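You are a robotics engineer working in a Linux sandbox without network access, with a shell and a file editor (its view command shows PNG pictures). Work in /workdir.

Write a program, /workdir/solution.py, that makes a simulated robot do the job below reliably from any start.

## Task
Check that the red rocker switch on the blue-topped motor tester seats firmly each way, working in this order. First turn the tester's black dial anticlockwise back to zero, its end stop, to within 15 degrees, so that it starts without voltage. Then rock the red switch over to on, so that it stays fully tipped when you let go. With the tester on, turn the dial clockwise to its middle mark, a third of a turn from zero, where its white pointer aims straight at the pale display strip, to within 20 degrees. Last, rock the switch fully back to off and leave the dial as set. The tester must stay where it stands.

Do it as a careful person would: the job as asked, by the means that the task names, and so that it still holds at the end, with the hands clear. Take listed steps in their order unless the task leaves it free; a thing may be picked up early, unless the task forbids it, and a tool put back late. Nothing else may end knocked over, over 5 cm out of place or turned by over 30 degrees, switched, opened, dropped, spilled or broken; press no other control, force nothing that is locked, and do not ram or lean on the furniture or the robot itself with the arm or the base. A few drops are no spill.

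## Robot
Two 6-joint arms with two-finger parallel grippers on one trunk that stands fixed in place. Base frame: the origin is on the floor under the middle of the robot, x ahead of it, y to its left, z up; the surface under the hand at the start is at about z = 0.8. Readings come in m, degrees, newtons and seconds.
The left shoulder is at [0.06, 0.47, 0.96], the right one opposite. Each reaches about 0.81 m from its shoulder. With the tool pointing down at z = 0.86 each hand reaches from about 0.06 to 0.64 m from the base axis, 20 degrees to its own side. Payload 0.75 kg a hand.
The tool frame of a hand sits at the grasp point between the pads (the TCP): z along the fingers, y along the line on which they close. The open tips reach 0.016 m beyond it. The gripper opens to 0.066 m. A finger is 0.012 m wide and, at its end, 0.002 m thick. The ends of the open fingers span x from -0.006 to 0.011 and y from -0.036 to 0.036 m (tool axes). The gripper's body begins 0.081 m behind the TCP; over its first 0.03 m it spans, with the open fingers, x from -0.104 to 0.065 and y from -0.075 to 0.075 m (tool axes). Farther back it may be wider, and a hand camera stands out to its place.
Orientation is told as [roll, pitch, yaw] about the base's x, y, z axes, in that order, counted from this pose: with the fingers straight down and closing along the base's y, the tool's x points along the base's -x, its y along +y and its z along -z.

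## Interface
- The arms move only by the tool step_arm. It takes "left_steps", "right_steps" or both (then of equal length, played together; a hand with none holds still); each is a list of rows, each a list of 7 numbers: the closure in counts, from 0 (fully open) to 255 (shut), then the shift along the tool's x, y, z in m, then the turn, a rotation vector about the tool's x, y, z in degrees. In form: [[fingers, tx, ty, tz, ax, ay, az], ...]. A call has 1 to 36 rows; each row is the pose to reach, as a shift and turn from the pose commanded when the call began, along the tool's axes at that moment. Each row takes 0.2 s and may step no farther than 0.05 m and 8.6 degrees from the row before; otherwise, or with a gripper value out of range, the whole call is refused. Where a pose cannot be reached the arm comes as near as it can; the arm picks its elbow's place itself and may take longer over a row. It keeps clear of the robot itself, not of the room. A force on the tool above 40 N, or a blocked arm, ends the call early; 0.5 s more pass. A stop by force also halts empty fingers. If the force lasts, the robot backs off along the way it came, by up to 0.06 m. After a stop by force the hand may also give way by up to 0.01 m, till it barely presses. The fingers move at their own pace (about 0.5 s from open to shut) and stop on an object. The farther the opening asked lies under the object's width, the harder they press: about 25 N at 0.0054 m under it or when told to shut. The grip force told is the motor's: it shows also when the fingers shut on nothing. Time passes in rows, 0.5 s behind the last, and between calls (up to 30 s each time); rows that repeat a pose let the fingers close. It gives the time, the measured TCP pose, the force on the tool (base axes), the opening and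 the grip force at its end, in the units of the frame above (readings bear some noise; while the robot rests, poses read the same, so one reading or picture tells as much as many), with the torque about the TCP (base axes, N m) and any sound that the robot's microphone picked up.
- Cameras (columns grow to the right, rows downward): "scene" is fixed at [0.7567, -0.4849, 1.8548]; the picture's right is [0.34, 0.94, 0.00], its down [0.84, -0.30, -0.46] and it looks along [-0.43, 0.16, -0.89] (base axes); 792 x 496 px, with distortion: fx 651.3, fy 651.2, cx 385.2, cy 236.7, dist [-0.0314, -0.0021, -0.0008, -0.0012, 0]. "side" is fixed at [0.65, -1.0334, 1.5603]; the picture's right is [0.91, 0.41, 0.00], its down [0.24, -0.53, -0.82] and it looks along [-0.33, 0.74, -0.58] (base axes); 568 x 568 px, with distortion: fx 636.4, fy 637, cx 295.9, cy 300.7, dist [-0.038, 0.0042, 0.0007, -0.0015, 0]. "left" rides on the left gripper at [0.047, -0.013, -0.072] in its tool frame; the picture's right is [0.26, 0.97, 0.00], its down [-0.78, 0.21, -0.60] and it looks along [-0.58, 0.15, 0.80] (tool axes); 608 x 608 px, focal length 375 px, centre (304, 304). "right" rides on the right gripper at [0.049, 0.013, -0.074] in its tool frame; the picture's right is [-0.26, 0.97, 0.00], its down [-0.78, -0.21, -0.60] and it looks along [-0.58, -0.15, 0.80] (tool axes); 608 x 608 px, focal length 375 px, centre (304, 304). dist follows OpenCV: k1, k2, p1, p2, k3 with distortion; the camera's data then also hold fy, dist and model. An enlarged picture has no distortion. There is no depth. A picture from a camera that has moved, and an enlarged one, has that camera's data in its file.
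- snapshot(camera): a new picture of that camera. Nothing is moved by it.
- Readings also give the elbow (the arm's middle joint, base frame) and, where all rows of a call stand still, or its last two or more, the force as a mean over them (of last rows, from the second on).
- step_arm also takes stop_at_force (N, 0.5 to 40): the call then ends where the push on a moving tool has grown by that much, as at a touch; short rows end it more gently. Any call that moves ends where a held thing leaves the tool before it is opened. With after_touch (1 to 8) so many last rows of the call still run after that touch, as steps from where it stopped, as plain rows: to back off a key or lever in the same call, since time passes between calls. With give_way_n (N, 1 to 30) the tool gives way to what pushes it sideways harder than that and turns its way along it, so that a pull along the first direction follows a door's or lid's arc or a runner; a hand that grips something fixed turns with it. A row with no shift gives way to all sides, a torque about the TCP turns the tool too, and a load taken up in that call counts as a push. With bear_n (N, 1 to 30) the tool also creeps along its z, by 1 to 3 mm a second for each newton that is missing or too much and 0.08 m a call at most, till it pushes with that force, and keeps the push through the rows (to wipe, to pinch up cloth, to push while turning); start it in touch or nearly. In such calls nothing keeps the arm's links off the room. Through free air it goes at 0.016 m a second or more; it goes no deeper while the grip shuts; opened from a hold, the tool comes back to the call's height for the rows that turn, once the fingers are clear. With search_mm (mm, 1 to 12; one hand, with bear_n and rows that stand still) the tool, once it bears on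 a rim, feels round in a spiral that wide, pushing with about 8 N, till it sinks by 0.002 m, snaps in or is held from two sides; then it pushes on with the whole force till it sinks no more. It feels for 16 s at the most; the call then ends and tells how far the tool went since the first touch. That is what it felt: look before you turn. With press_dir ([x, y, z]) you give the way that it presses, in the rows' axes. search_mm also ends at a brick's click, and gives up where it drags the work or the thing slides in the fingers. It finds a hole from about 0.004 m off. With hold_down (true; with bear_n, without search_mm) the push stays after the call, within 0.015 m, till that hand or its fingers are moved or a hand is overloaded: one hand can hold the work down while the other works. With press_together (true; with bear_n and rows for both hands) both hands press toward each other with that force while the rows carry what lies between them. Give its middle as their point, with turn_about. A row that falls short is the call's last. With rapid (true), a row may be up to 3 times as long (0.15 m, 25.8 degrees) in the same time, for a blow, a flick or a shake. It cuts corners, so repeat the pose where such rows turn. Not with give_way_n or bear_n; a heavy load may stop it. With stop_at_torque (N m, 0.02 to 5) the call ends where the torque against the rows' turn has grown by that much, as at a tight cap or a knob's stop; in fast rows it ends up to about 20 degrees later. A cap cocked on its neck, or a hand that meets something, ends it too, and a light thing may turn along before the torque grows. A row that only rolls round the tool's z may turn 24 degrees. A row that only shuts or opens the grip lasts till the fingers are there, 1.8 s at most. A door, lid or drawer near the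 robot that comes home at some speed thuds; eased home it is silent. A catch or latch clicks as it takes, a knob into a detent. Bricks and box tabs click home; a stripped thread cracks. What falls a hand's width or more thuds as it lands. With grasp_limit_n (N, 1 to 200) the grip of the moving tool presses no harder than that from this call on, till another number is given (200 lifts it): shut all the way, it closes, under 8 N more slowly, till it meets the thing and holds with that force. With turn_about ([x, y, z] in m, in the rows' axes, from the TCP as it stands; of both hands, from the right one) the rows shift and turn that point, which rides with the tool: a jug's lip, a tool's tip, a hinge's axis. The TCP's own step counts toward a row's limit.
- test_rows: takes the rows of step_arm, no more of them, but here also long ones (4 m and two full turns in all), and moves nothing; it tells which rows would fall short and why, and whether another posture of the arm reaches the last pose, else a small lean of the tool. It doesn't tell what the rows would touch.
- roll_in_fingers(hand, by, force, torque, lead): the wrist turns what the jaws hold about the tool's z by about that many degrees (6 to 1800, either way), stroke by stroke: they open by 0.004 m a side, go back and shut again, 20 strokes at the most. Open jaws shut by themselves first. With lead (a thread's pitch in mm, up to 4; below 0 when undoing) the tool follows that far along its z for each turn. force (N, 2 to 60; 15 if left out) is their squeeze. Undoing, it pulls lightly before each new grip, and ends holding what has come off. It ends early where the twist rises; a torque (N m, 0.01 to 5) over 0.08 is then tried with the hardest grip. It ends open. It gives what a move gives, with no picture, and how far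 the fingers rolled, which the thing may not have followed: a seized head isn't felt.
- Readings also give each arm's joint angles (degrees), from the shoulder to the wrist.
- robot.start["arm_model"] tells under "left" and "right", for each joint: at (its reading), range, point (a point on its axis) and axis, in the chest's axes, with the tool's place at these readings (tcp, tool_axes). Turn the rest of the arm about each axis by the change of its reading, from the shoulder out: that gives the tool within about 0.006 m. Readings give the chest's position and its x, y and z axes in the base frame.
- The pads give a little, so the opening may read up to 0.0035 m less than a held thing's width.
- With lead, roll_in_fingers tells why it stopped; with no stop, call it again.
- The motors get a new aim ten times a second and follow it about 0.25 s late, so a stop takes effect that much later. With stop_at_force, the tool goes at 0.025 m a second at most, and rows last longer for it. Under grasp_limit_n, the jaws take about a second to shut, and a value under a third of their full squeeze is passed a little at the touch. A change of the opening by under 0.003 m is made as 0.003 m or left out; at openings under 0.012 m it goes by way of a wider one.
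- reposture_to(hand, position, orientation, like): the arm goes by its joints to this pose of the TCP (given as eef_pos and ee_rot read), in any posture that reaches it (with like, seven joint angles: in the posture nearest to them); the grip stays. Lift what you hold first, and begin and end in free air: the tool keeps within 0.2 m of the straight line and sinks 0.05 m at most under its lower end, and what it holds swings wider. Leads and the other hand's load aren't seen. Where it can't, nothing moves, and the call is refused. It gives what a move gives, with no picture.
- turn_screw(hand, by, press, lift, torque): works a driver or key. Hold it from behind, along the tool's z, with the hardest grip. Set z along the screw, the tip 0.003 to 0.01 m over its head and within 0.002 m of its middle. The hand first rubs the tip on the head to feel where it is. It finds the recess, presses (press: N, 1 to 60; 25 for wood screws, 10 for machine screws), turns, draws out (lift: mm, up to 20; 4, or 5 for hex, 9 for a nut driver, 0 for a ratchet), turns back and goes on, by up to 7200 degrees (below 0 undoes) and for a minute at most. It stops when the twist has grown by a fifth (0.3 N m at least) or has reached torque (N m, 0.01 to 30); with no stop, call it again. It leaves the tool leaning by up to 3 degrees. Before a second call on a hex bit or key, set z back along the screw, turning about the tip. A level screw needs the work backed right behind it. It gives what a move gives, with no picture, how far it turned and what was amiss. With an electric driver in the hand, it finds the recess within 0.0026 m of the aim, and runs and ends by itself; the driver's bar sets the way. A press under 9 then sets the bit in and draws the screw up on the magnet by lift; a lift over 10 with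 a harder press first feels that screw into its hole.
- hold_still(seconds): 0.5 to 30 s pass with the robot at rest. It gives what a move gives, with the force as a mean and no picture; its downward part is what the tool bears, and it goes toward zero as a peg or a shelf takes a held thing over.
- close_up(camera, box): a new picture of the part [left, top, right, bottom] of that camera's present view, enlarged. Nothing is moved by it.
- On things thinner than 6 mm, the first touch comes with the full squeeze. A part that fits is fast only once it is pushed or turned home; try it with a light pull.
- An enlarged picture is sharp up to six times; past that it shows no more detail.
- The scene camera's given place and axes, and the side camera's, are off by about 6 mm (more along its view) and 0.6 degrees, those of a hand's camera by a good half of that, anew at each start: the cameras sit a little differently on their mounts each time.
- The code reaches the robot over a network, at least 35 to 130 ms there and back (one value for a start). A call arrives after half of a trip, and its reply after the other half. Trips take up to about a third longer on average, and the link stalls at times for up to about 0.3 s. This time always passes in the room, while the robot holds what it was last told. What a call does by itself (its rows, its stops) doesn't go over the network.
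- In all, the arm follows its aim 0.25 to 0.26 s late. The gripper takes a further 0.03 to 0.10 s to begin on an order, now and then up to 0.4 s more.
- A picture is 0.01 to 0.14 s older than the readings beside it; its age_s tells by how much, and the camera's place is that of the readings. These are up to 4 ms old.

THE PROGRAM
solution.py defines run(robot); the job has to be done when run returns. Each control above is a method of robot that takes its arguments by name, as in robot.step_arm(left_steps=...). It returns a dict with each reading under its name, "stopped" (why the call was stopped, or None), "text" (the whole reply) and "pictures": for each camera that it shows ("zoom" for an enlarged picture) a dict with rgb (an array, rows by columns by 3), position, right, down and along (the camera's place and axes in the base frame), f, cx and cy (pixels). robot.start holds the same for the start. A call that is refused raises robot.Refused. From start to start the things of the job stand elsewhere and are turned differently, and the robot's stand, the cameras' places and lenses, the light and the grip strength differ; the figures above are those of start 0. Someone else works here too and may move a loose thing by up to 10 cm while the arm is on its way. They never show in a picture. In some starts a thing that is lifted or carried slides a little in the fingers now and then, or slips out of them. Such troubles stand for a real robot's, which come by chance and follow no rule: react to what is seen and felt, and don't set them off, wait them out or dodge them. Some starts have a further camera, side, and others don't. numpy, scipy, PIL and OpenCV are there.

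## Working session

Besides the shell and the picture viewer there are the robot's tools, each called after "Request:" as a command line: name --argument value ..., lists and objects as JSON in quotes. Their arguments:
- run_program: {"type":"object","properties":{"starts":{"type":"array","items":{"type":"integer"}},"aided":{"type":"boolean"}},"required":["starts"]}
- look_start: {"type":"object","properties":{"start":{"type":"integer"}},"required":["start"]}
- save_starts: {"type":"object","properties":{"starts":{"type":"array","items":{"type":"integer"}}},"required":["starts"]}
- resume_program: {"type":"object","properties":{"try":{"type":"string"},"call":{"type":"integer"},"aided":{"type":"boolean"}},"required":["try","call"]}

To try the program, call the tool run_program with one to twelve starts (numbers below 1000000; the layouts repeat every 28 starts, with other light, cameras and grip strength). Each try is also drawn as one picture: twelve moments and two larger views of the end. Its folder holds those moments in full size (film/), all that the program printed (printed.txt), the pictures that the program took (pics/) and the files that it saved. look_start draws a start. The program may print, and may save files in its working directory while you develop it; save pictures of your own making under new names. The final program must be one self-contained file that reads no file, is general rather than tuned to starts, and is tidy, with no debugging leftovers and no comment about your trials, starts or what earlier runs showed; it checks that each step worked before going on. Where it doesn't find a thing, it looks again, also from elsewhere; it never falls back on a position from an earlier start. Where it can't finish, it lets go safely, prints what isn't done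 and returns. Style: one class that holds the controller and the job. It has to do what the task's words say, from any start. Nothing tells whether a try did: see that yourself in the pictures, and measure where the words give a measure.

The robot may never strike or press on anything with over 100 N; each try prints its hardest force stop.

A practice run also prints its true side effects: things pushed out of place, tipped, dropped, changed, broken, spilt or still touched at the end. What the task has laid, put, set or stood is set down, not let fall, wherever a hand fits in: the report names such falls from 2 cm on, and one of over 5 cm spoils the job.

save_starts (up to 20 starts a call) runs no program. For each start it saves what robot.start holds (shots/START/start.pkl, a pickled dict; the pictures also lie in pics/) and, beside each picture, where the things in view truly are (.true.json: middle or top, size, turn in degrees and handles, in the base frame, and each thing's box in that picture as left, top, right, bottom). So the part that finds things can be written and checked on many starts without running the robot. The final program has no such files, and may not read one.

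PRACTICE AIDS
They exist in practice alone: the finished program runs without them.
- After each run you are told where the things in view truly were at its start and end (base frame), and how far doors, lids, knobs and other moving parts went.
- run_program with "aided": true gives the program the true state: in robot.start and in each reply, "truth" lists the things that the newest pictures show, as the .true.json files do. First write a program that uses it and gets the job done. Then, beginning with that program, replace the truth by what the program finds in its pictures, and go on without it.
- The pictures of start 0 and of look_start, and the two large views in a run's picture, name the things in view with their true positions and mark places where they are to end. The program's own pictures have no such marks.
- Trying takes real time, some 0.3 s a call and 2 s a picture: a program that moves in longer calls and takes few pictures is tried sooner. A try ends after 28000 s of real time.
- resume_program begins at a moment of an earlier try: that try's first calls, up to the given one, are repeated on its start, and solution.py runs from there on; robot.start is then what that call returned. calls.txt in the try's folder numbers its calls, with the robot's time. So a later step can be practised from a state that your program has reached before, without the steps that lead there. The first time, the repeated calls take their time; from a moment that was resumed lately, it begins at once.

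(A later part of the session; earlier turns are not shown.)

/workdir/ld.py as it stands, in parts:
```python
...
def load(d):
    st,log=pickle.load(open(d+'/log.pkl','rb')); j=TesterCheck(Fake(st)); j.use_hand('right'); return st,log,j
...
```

Request:
run_program --starts '[1,3,4,5,6,11]' --aided true

```text
start 1: the program ran to its end; ended at 149 s after 102 calls; force stops 0; side effects: none; picture: runs/015_start1/film.png
truly, at the start (base frame, m): volts dial middle [0.609, -0.115, 0.861], turned to 60.0 degrees (shut 0.0, open 240.0); tester power switch middle [0.604, -0.059, 0.855], turned to -12.0 degrees (shut -12.0, open 12.0); motor tester middle [0.63, -0.12, 0.829], turned -90.0 degrees; left bench drawer middle [0.41, -0.109, 0.691], slid to 0.0 (shut 0.0, open 0.33); motor lead plug middle [0.599, -0.425, 0.806], turned 90.0 degrees; star screwdriver middle [0.535, -0.566, 0.813], turned 0.0 degrees
truly, at the end (base frame, m): volts dial middle [0.608, -0.115, 0.861], turned to 114.7 degrees (shut 0.0, open 240.0); tester power switch middle [0.604, -0.059, 0.855], turned to -12.0 degrees (shut -12.0, open 12.0); motor tester middle [0.63, -0.12, 0.829], turned -90.0 degrees; left bench drawer middle [0.41, -0.109, 0.691], slid to 0.0 (shut 0.0, open 0.33); motor lead plug middle [0.599, -0.425, 0.806], turned 90.0 degrees; star screwdriver middle [0.535, -0.566, 0.813], turned 0.0 degrees
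truly, parts that move: volts dial turns from 0 (shut) to 240 (open) degrees: 60 at the start, -0 to 114.7 on the way, 114.7 at the end; tester power switch turns from -12 (shut) to 12 (open) degrees: -12 at the start, -12 to 12 on the way, -12 at the end; left bench drawer slides from 0 (shut) to 330 (open) mm: 0 at the start, 0 to 0 on the way, 0 at the end
Done: switched on and off, dial at its middle mark.
calls 102 t 149.3 maxF 24 mount [-0.5 -1.9 -0.7  0.6]

start 3: the program ran to its end; ended at 157 s after 109 calls; force stops 0; side effects: none; picture: runs/015_start3/film.png
truly, at the start (base frame, m): volts dial middle [0.609, -0.115, 0.861], turned to 60.0 degrees (shut 0.0, open 240.0); tester power switch middle [0.604, -0.059, 0.855], turned to -12.0 degrees (shut -12.0, open 12.0); motor tester middle [0.63, -0.12, 0.829], turned -90.0 degrees; left bench drawer middle [0.41, -0.109, 0.691], slid to 0.0 (shut 0.0, open 0.33)
truly, at the end (base frame, m): volts dial middle [0.608, -0.115, 0.861], turned to 117.1 degrees (shut 0.0, open 240.0); tester power switch middle [0.604, -0.059, 0.855], turned to -12.0 degrees (shut -12.0, open 12.0); left bench drawer middle [0.41, -0.109, 0.691], slid to 0.0 (shut 0.0, open 0.33); motor tester middle [0.63, -0.12, 0.829], turned -90.0 degrees
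truly, parts that move: volts dial turns from 0 (shut) to 240 (open) degrees: 60 at the start, -0 to 117.1 on the way, 117.1 at the end; tester power switch turns from -12 (shut) to 12 (open) degrees: -12 at the start, -12 to 12 on the way, -12 at the end; left bench drawer slides from 0 (shut) to 330 (open) mm: 0 at the start, 0 to 0 on the way, 0 at the end
Done: switched on and off, dial at its middle mark.
calls 109 t 157.3 maxF 31 mount [ 4.2  2.2 -4.6 -0.1]

start 4: the program ran to its end; ended at 182 s after 122 calls; force stops 0; side effects: none; picture: runs/015_start4/film.png
truly, at the start (base frame, m): volts dial middle [0.609, -0.115, 0.861], turned to 60.0 degrees (shut 0.0, open 240.0); tester power switch middle [0.604, -0.059, 0.855], turned to -12.0 degrees (shut -12.0, open 12.0); motor tester middle [0.63, -0.12, 0.829], turned -90.0 degrees; motor lead plug middle [0.599, -0.425, 0.806], turned 90.0 degrees; left bench drawer middle [0.41, -0.109, 0.691], slid to 0.0 (shut 0.0, open 0.33); star screwdriver middle [0.535, -0.566, 0.813], turned 0.0 degrees
truly, at the end (base frame, m): volts dial middle [0.608, -0.115, 0.861], turned to 119.2 degrees (shut 0.0, open 240.0); tester power switch middle [0.604, -0.059, 0.855], turned to -12.0 degrees (shut -12.0, open 12.0); motor tester middle [0.63, -0.12, 0.829], turned -90.0 degrees; left bench drawer middle [0.41, -0.109, 0.691], slid to 0.0 (shut 0.0, open 0.33); motor lead plug middle [0.599, -0.425, 0.806], turned 90.0 degrees; star screwdriver middle [0.535, -0.566, 0.813], turned 0.0 degrees
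truly, parts that move: volts dial turns from 0 (shut) to 240 (open) degrees: 60 at the start, -0 to 119.2 on the way, 119.2 at the end; tester power switch turns from -12 (shut) to 12 (open) degrees: -12 at the start, -12 to 12 on the way, -12 at the end; left bench drawer slides from 0 (shut) to 330 (open) mm: 0 at the start, 0 to 0 on the way, 0 at the end; motor pulley turns from 0 (shut) to 360 (open) degrees: -0 at the start, -0 to -0 on the way, -0 at the end
Done: switched on and off, dial at its middle mark.
calls 122 t 181.5 maxF 21 mount [ 0.8 -0.4 -4.3  0.1]

start 5: the program ran to its end; ended at 180 s after 120 calls; force stops 0; side effects: none; picture: runs/015_start5/film.png
truly, at the start (base frame, m): volts dial middle [0.608, -0.115, 0.861], turned to 60.0 degrees (shut 0.0, open 240.0); tester power switch middle [0.604, -0.059, 0.855], turned to -12.0 degrees (shut -12.0, open 12.0); motor tester middle [0.63, -0.12, 0.829], turned -90.0 degrees
truly, at the end (base frame, m): volts dial middle [0.608, -0.115, 0.861], turned to 120.6 degrees (shut 0.0, open 240.0); tester power switch middle [0.604, -0.059, 0.855], turned to -12.0 degrees (shut -12.0, open 12.0); motor tester middle [0.63, -0.12, 0.829], turned -90.0 degrees
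truly, parts that move: volts dial turns from 0 (shut) to 240 (open) degrees: 60 at the start, 0.1 to 120.6 on the way, 120.6 at the end; tester power switch turns from -12 (shut) to 12 (open) degrees: -12 at the start, -12 to 12 on the way, -12 at the end
Done: switched on and off, dial at its middle mark.
calls 120 t 180.4 maxF 21 mount [-1.2  1.8  1.9  0.2]

start 6: the program ran to its end; ended at 188 s after 130 calls; force stops 0; side effects: none; picture: runs/015_start6/film.png
truly, at the start (base frame, m): volts dial middle [0.609, -0.115, 0.861], turned to 60.0 degrees (shut 0.0, open 240.0); tester power switch middle [0.604, -0.059, 0.855], turned to -12.0 degrees (shut -12.0, open 12.0); motor tester middle [0.63, -0.12, 0.829], turned -90.0 degrees
truly, at the end (base frame, m): volts dial middle [0.608, -0.115, 0.861], turned to 119.7 degrees (shut 0.0, open 240.0); tester power switch middle [0.604, -0.059, 0.855], turned to -12.0 degrees (shut -12.0, open 12.0); motor tester middle [0.63, -0.12, 0.829], turned -90.0 degrees
truly, parts that move: volts dial turns from 0 (shut) to 240 (open) degrees: 60 at the start, -0 to 119.7 on the way, 119.7 at the end; tester power switch turns from -12 (shut) to 12 (open) degrees: -12 at the start, -12 to 12 on the way, -12 at the end
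Done: switched on and off, dial at its middle mark.
calls 130 t 187.6 maxF 22 mount [ 0.7  1.3 -3.5 -0.3]

start 11: the program ran to its end; ended at 170 s after 117 calls; force stops 0; side effects: none; picture: runs/015_start11/film.png
truly, at the start (base frame, m): volts dial middle [0.609, -0.115, 0.861], turned to 60.0 degrees (shut 0.0, open 240.0); tester power switch middle [0.604, -0.059, 0.855], turned to -12.0 degrees (shut -12.0, open 12.0); left bench drawer middle [0.41, -0.109, 0.691], slid to 0.0 (shut 0.0, open 0.33); motor tester middle [0.63, -0.12, 0.829], turned -90.0 degrees
truly, at the end (base frame, m): volts dial middle [0.609, -0.115, 0.861], turned to 114.8 degrees (shut 0.0, open 240.0); tester power switch middle [0.604, -0.059, 0.855], turned to -12.0 degrees (shut -12.0, open 12.0); left bench drawer middle [0.41, -0.109, 0.691], slid to 0.0 (shut 0.0, open 0.33); motor tester middle [0.63, -0.12, 0.829], turned -90.0 degrees
truly, parts that move: volts dial turns from 0 (shut) to 240 (open) degrees: 60 at the start, -0 to 114.8 on the way, 114.8 at the end; tester power switch turns from -12 (shut) to 12 (open) degrees: -12 at the start, -12 to 12 on the way, -12 at the end; left bench drawer slides from 0 (shut) to 330 (open) mm: 0 at the start, 0 to 0 on the way, 0 at the end; motor pulley turns from 0 (shut) to 360 (open) degrees: -0 at the start, -0 to -0 on the way, -0 at the end
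Done: switched on and off, dial at its middle mark.
calls 117 t 170.2 maxF 25 mount [-0.   0.2 -4.9  0. ]
```

```bash
cd /workdir && python - <<'EOF'
import json,pickle,numpy as np
for k in range(40):
    st=pickle.load(open(f'shots/{k}/start.pkl','rb'))
    th=json.load(open(f'shots/{k}/pics/000_scene.true.json'))['things']
    T=[t for t in th if t['name']=='volts dial'][0]
    M=[t for t in th if t['name']=='motor tester'][0]
    print(k,T['pivot'],T['now'],M['yaw'],list(st['pictures']),st['right_eef_pos'],st['left_eef_pos'],st['chest position'],len(th))
EOF
```

```text
Traceback (most recent call last):
  File "<stdin>", line 6, in <module>
IndexError: list index out of range
```

View /workdir/runs/015_start11/film.png

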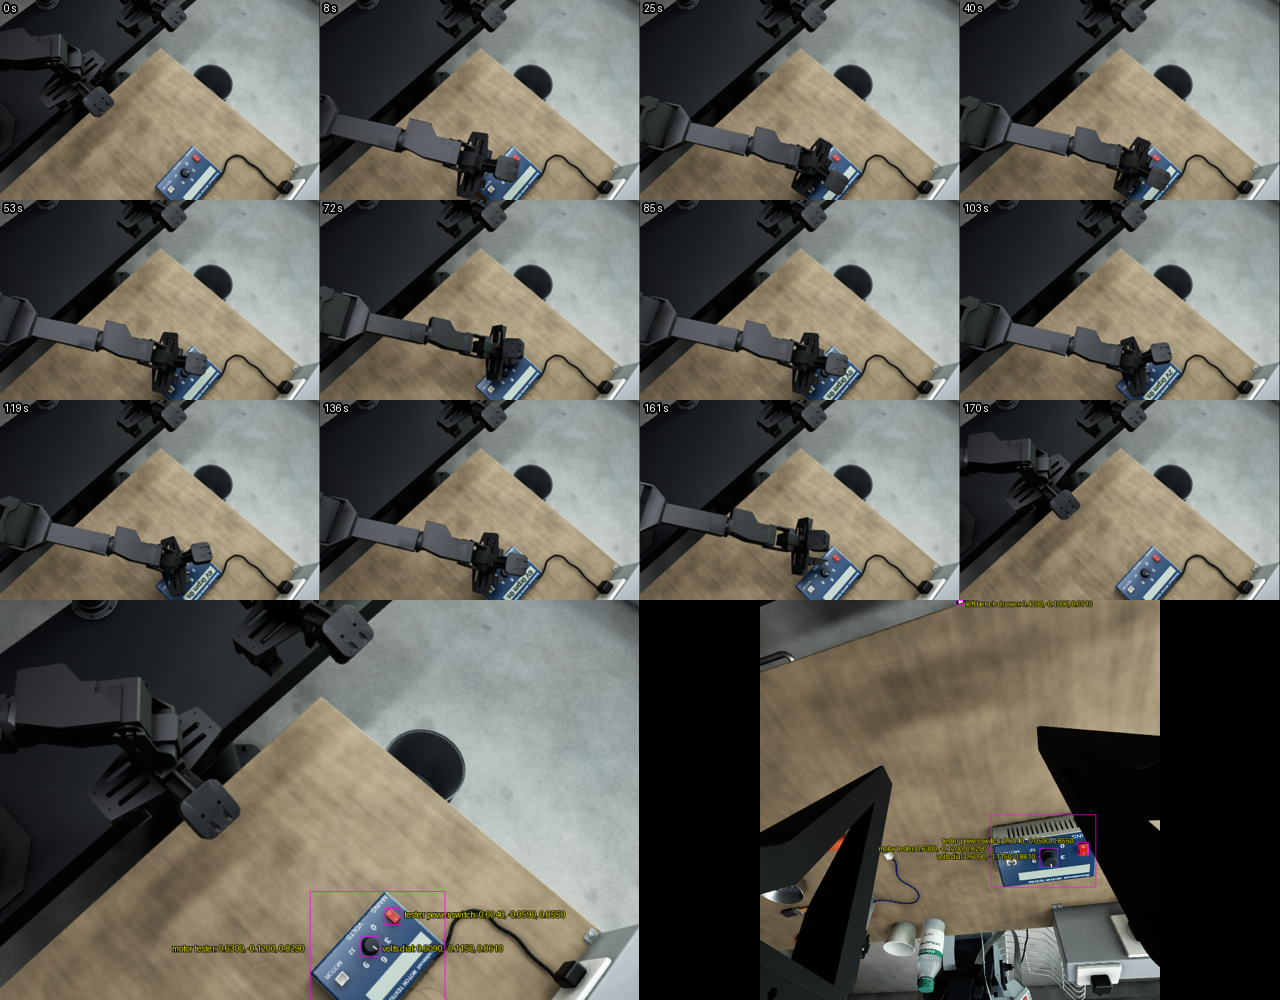

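```bash
cd /workdir && python - <<'EOF'
import json,pickle,numpy as np
for k in range(40):
    st=pickle.load(open(f'shots/{k}/start.pkl','rb'))
    th=json.load(open(f'shots/{k}/pics/000_scene.true.json'))['things']
    T=[t for t in th if t['name']=='volts dial'][0]
    M=[t for t in th if t['name']=='motor tester']
    print(k,T['pivot'],T['now'],M and M[0]['yaw'],list(st['pictures']),st['right_eef_pos'],st['left_eef_pos'],st['chest position'],len(th))
EOF
```

```text
0 [0.608, -0.115, 0.852] 60.0 [] ['scene', 'right', 'left', 'side'] [0.2925, -0.751, 1.0678] [0.2857, 0.0521, 1.0818] [-0.0, -0.0002, 0.96] 12
1 [0.609, -0.115, 0.852] 60.0 -90.0 ['scene', 'right', 'left', 'side'] [0.3468, -0.2345, 1.0833] [0.284, 0.0593, 1.0816] [0.0, 0.0001, 0.9601] 6
2 [0.609, -0.115, 0.852] 60.0 -90.0 ['scene', 'right', 'left', 'side'] [0.3034, -0.1826, 1.0833] [0.2764, 0.0881, 1.0823] [0.0001, 0.0001, 0.9599] 4
3 [0.609, -0.115, 0.852] 60.0 -90.0 ['scene', 'right', 'left', 'side'] [0.3143, -0.1636, 1.0832] [0.2741, 0.0956, 1.0821] [0.0001, 0.0001, 0.9601] 4
4 [0.609, -0.115, 0.852] 60.0 -90.0 ['scene', 'right', 'left', 'side'] [0.342, -0.2403, 1.0825] [0.2712, 0.1021, 1.0823] [0.0001, 0.0002, 0.96] 6
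5 [0.608, -0.115, 0.852] 60.0 -90.0 ['scene', 'right', 'left', 'side'] [0.3031, -0.183, 1.0829] [0.2825, 0.0691, 1.0812] [-0.0, 0.0001, 0.96] 3
6 [0.609, -0.115, 0.852] 60.0 -90.0 ['scene', 'right', 'left', 'side'] [0.3103, -0.1706, 1.083] [0.2773, 0.0845, 1.0819] [-0.0002, -0.0001, 0.9599] 3
7 [0.608, -0.065, 0.852] 60.0 -90.0 ['scene', 'right', 'left', 'side'] [0.3031, -0.1832, 1.0825] [0.2639, 0.1208, 1.0832] [0.0001, -0.0, 0.9602] 5
8 [0.609, -0.065, 0.852] 60.0 [] ['scene', 'right', 'left', 'side'] [0.3161, -0.73, 1.0716] [0.2668, 0.114, 1.1202] [0.0001, -0.0001, 0.96] 11
9 [0.608, -0.115, 0.852] 60.0 -90.0 ['scene', 'right', 'left', 'side'] [0.3038, -0.1818, 1.1061] [0.2856, 0.051, 1.0809] [-0.0001, -0.0002, 0.9601] 4
10 [0.608, -0.065, 0.852] 60.0 [] ['scene', 'right', 'left', 'side'] [0.2627, -0.1235, 1.1222] [0.2636, 0.1222, 1.0821] [-0.0001, -0.0, 0.96] 2
11 [0.609, -0.115, 0.852] 60.0 -90.0 ['scene', 'right', 'left', 'side'] [0.3038, -0.1821, 1.0832] [0.2836, 0.062, 1.0819] [0.0002, -0.0002, 0.9601] 4
12 [0.609, -0.115, 0.852] 60.0 -90.0 ['scene', 'right', 'left', 'side'] [0.3438, -0.2386, 1.0828] [0.2798, 0.0779, 1.0817] [-0.0001, 0.0, 0.96] 5
13 [0.608, -0.115, 0.852] 60.0 -90.0 ['scene', 'right', 'left', 'side'] [0.3121, -0.1677, 1.0825] [0.2773, 0.086, 1.0817] [0.0001, -0.0001, 0.96] 4
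14 [0.558, -0.065, 0.852] 60.0 -90.0 ['scene', 'right', 'left', 'side'] [0.3078, -0.1758, 1.0826] [0.2647, 0.1191, 1.0829] [-0.0003, -0.0001, 0.96] 6
15 [0.609, -0.115, 0.852] 60.0 -90.0 ['scene', 'right', 'left', 'side'] [0.3091, -0.1739, 1.0833] [0.2726, 0.1003, 1.1243] [0.0001, -0.0, 0.9601] 4
16 [0.559, -0.065, 0.852] 60.0 -90.0 ['scene', 'right', 'left', 'side'] [0.3062, -0.1789, 1.1078] [0.2767, 0.0885, 1.0819] [0.0001, -0.0001, 0.9601] 4
17 [0.608, -0.115, 0.852] 60.0 [] ['scene', 'right', 'left', 'side'] [0.2883, -0.2059, 1.1183] [0.2784, 0.0835, 1.082] [0.0001, 0.0001, 0.9599] 2
18 [0.609, -0.115, 0.852] 60.0 -90.0 ['scene', 'right', 'left', 'side'] [0.3506, -0.228, 1.0831] [0.2755, 0.0909, 1.1212] [-0.0, 0.0001, 0.96] 6
19 [0.608, -0.065, 0.852] 60.0 -90.0 ['scene', 'right', 'left', 'side'] [0.3109, -0.1708, 1.1224] [0.2731, 0.0984, 1.0824] [-0.0, 0.0, 0.9599] 4
20 [0.609, -0.065, 0.852] 60.0 [] ['scene', 'right', 'left', 'side'] [0.2657, -0.1166, 1.0825] [0.2622, 0.1253, 1.1105] [-0.0001, -0.0001, 0.9602] 3
21 [0.609, -0.115, 0.852] 60.0 [] ['scene', 'right', 'left', 'side'] [0.2583, -0.132, 1.1224] [0.283, 0.0646, 1.0818] [0.0001, -0.0, 0.9599] 3
22 [0.609, -0.115, 0.852] 60.0 [] ['scene', 'right', 'left', 'side'] [0.2918, -0.2004, 1.1385] [0.2838, 0.0609, 1.0813] [-0.0002, -0.0, 0.96] 3
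23 [0.558, -0.065, 0.852] 60.0 -90.0 ['scene', 'right', 'left', 'side'] [0.3144, -0.7311, 1.0696] [0.2808, 0.0732, 1.0821] [0.0002, 0.0002, 0.9601] 11
24 [0.609, -0.115, 0.852] 60.0 [] ['scene', 'right', 'left', 'side'] [0.2951, -0.1962, 1.1452] [0.2815, 0.0724, 1.1143] [-0.0, -0.0002, 0.9599] 2
25 [0.609, -0.115, 0.852] 60.0 -90.0 ['scene', 'right', 'left', 'side'] [0.3489, -0.2309, 1.0828] [0.2838, 0.0607, 1.0813] [-0.0, 0.0001, 0.96] 5
26 [0.609, -0.115, 0.852] 60.0 -90.0 ['scene', 'right', 'left', 'side'] [0.2988, -0.1912, 1.1233] [0.2826, 0.0679, 1.0812] [0.0, 0.0, 0.96] 4
27 [0.608, -0.065, 0.852] 60.0 -90.0 ['scene', 'right', 'left', 'side'] [0.2665, -0.1148, 1.0819] [0.2737, 0.0985, 1.0825] [0.0001, 0.0001, 0.96] 4
28 [0.609, -0.115, 0.852] 60.0 -90.0 ['scene', 'right', 'left', 'side'] [0.3116, -0.1678, 1.0835] [0.2794, 0.0794, 1.0825] [-0.0, 0.0001, 0.9602] 4
29 [0.609, -0.115, 0.852] 60.0 -90.0 ['scene', 'right', 'left', 'side'] [0.304, -0.1827, 1.1263] [0.2814, 0.0715, 1.0818] [-0.0002, -0.0002, 0.9602] 4
30 [0.609, -0.115, 0.852] 60.0 -90.0 ['scene', 'right', 'left', 'side'] [0.3524, -0.225, 1.0828] [0.2832, 0.0645, 1.082] [-0.0, -0.0001, 0.9599] 6
31 [0.609, -0.115, 0.852] 60.0 -90.0 ['scene', 'right', 'left', 'side'] [0.3008, -0.1875, 1.1078] [0.2839, 0.062, 1.0819] [-0.0001, 0.0002, 0.9601] 4
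32 [0.608, -0.115, 0.852] 60.0 -90.0 ['scene', 'right', 'left', 'side'] [0.3762, -0.2612, 1.083] [0.2789, 0.081, 1.0821] [-0.0, 0.0, 0.9598] 6
33 [0.608, -0.115, 0.852] 60.0 -90.0 ['scene', 'right', 'left', 'side'] [0.3053, -0.1798, 1.0831] [0.2802, 0.078, 1.1031] [-0.0001, -0.0001, 0.9601] 3
34 [0.609, -0.115, 0.852] 60.0 -90.0 ['scene', 'right', 'left', 'side'] [0.3035, -0.1824, 1.0827] [0.2828, 0.0645, 1.0816] [-0.0, -0.0001, 0.96] 3
35 [0.609, -0.065, 0.852] 60.0 -90.0 ['scene', 'right', 'left', 'side'] [0.3088, -0.1737, 1.0828] [0.267, 0.1139, 1.083] [-0.0001, -0.0001, 0.9599] 5
36 [0.609, -0.065, 0.852] 60.0 -90.0 ['scene', 'right', 'left', 'side'] [0.2637, -0.1194, 1.0823] [0.2739, 0.0966, 1.0814] [0.0001, -0.0002, 0.9599] 4
37 [0.609, -0.115, 0.852] 60.0 -90.0 ['scene', 'right', 'left', 'side'] [0.3086, -0.1737, 1.0823] [0.2706, 0.1049, 1.0817] [-0.0001, 0.0002, 0.9601] 4
38 [0.608, -0.065, 0.852] 60.0 -90.0 ['scene', 'right', 'left', 'side'] [0.2666, -0.1141, 1.0823] [0.2723, 0.1008, 1.0818] [0.0001, 0.0, 0.9598] 4
39 [0.609, -0.115, 0.852] 60.0 -90.0 ['scene', 'right', 'left', 'side'] [0.3122, -0.1681, 1.0836] [0.2744, 0.0941, 1.0823] [0.0, 0.0, 0.96] 3
```

Request:
save_starts --starts '[100,101,102,103,104,105,106,107,108,109,110,111,112,113,114,115,116,117,118,119]'

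```text
shots/100: start.pkl, pics/000_scene.true.json, pics/000_right.true.json, pics/000_left.true.json, pics/000_side.true.json
shots/101: start.pkl, pics/000_scene.true.json, pics/000_right.true.json, pics/000_left.true.json, pics/000_side.true.json
shots/102: start.pkl, pics/000_scene.true.json, pics/000_right.true.json, pics/000_left.true.json, pics/000_side.true.json
shots/103: start.pkl, pics/000_scene.true.json, pics/000_right.true.json, pics/000_left.true.json, pics/000_side.true.json
shots/104: start.pkl, pics/000_scene.true.json, pics/000_right.true.json, pics/000_left.true.json, pics/000_side.true.json
shots/105: start.pkl, pics/000_scene.true.json, pics/000_right.true.json, pics/000_left.true.json, pics/000_side.true.json
shots/106: start.pkl, pics/000_scene.true.json, pics/000_right.true.json, pics/000_left.true.json, pics/000_side.true.json
shots/107: start.pkl, pics/000_scene.true.json, pics/000_right.true.json, pics/000_left.true.json, pics/000_side.true.json
shots/108: start.pkl, pics/000_scene.true.json, pics/000_right.true.json, pics/000_left.true.json, pics/000_side.true.json
shots/109: start.pkl, pics/000_scene.true.json, pics/000_right.true.json, pics/000_left.true.json, pics/000_side.true.json
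shots/110: start.pkl, pics/000_scene.true.json, pics/000_right.true.json, pics/000_left.true.json, pics/000_side.true.json
shots/111: start.pkl, pics/000_scene.true.json, pics/000_right.true.json, pics/000_left.true.json, pics/000_side.true.json
shots/112: start.pkl, pics/000_scene.true.json, pics/000_right.true.json, pics/000_left.true.json, pics/000_side.true.json
shots/113: start.pkl, pics/000_scene.true.json, pics/000_right.true.json, pics/000_left.true.json, pics/000_side.true.json
shots/114: start.pkl, pics/000_scene.true.json, pics/000_right.true.json, pics/000_left.true.json, pics/000_side.true.json
shots/115: start.pkl, pics/000_scene.true.json, pics/000_right.true.json, pics/000_left.true.json, pics/000_side.true.json
shots/116: start.pkl, pics/000_scene.true.json, pics/000_right.true.json, pics/000_left.true.json, pics/000_side.true.json
shots/117: start.pkl, pics/000_scene.true.json, pics/000_right.true.json, pics/000_left.true.json, pics/000_side.true.json
shots/118: start.pkl, pics/000_scene.true.json, pics/000_right.true.json, pics/000_left.true.json, pics/000_side.true.json
shots/119: start.pkl, pics/000_scene.true.json, pics/000_right.true.json, pics/000_left.true.json, pics/000_side.true.json
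```

Request:
save_starts --starts '[120,121,122,123,124,125,126,127,128,129,130,131,132,133,134,135,136,137,138,139]'

```text
shots/120: start.pkl, pics/000_scene.true.json, pics/000_right.true.json, pics/000_left.true.json, pics/000_side.true.json
shots/121: start.pkl, pics/000_scene.true.json, pics/000_right.true.json, pics/000_left.true.json, pics/000_side.true.json
shots/122: start.pkl, pics/000_scene.true.json, pics/000_right.true.json, pics/000_left.true.json, pics/000_side.true.json
shots/123: start.pkl, pics/000_scene.true.json, pics/000_right.true.json, pics/000_left.true.json, pics/000_side.true.json
shots/124: start.pkl, pics/000_scene.true.json, pics/000_right.true.json, pics/000_left.true.json, pics/000_side.true.json
shots/125: start.pkl, pics/000_scene.true.json, pics/000_right.true.json, pics/000_left.true.json, pics/000_side.true.json
shots/126: start.pkl, pics/000_scene.true.json, pics/000_right.true.json, pics/000_left.true.json, pics/000_side.true.json
shots/127: start.pkl, pics/000_scene.true.json, pics/000_right.true.json, pics/000_left.true.json, pics/000_side.true.json
shots/128: start.pkl, pics/000_scene.true.json, pics/000_right.true.json, pics/000_left.true.json, pics/000_side.true.json
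shots/129: start.pkl, pics/000_scene.true.json, pics/000_right.true.json, pics/000_left.true.json, pics/000_side.true.json
shots/130: start.pkl, pics/000_scene.true.json, pics/000_right.true.json, pics/000_left.true.json, pics/000_side.true.json
shots/131: start.pkl, pics/000_scene.true.json, pics/000_right.true.json, pics/000_left.true.json, pics/000_side.true.json
shots/132: start.pkl, pics/000_scene.true.json, pics/000_right.true.json, pics/000_left.true.json, pics/000_side.true.json
shots/133: start.pkl, pics/000_scene.true.json, pics/000_right.true.json, pics/000_left.true.json, pics/000_side.true.json
shots/134: start.pkl, pics/000_scene.true.json, pics/000_right.true.json, pics/000_left.true.json, pics/000_side.true.json
shots/135: start.pkl, pics/000_scene.true.json, pics/000_right.true.json, pics/000_left.true.json, pics/000_side.true.json
shots/136: start.pkl, pics/000_scene.true.json, pics/000_right.true.json, pics/000_left.true.json, pics/000_side.true.json
shots/137: start.pkl, pics/000_scene.true.json, pics/000_right.true.json, pics/000_left.true.json, pics/000_side.true.json
shots/138: start.pkl, pics/000_scene.true.json, pics/000_right.true.json, pics/000_left.true.json, pics/000_side.true.json
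shots/139: start.pkl, pics/000_scene.true.json, pics/000_right.true.json, pics/000_left.true.json, pics/000_side.true.json
```

Request:
save_starts --starts '[140,141,142,143,144,145,146,147,148,149,150,151,152,153,154,155,156,157,158,159]'

```text
shots/140: start.pkl, pics/000_scene.true.json, pics/000_right.true.json, pics/000_left.true.json, pics/000_side.true.json
shots/141: start.pkl, pics/000_scene.true.json, pics/000_right.true.json, pics/000_left.true.json, pics/000_side.true.json
shots/142: start.pkl, pics/000_scene.true.json, pics/000_right.true.json, pics/000_left.true.json, pics/000_side.true.json
shots/143: start.pkl, pics/000_scene.true.json, pics/000_right.true.json, pics/000_left.true.json, pics/000_side.true.json
shots/144: start.pkl, pics/000_scene.true.json, pics/000_right.true.json, pics/000_left.true.json, pics/000_side.true.json
shots/145: start.pkl, pics/000_scene.true.json, pics/000_right.true.json, pics/000_left.true.json, pics/000_side.true.json
shots/146: start.pkl, pics/000_scene.true.json, pics/000_right.true.json, pics/000_left.true.json, pics/000_side.true.json
shots/147: start.pkl, pics/000_scene.true.json, pics/000_right.true.json, pics/000_left.true.json, pics/000_side.true.json
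shots/148: start.pkl, pics/000_scene.true.json, pics/000_right.true.json, pics/000_left.true.json, pics/000_side.true.json
shots/149: start.pkl, pics/000_scene.true.json, pics/000_right.true.json, pics/000_left.true.json, pics/000_side.true.json
shots/150: start.pkl, pics/000_scene.true.json, pics/000_right.true.json, pics/000_left.true.json, pics/000_side.true.json
shots/151: start.pkl, pics/000_scene.true.json, pics/000_right.true.json, pics/000_left.true.json, pics/000_side.true.json
shots/152: start.pkl, pics/000_scene.true.json, pics/000_right.true.json, pics/000_left.true.json, pics/000_side.true.json
shots/153: start.pkl, pics/000_scene.true.json, pics/000_right.true.json, pics/000_left.true.json, pics/000_side.true.json
shots/154: start.pkl, pics/000_scene.true.json, pics/000_right.true.json, pics/000_left.true.json, pics/000_side.true.json
shots/155: start.pkl, pics/000_scene.true.json, pics/000_right.true.json, pics/000_left.true.json, pics/000_side.true.json
shots/156: start.pkl, pics/000_scene.true.json, pics/000_right.true.json, pics/000_left.true.json, pics/000_side.true.json
shots/157: start.pkl, pics/000_scene.true.json, pics/000_right.true.json, pics/000_left.true.json, pics/000_side.true.json
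shots/158: start.pkl, pics/000_scene.true.json, pics/000_right.true.json, pics/000_left.true.json, pics/000_side.true.json
shots/159: start.pkl, pics/000_scene.true.json, pics/000_right.true.json, pics/000_left.true.json, pics/000_side.true.json
```

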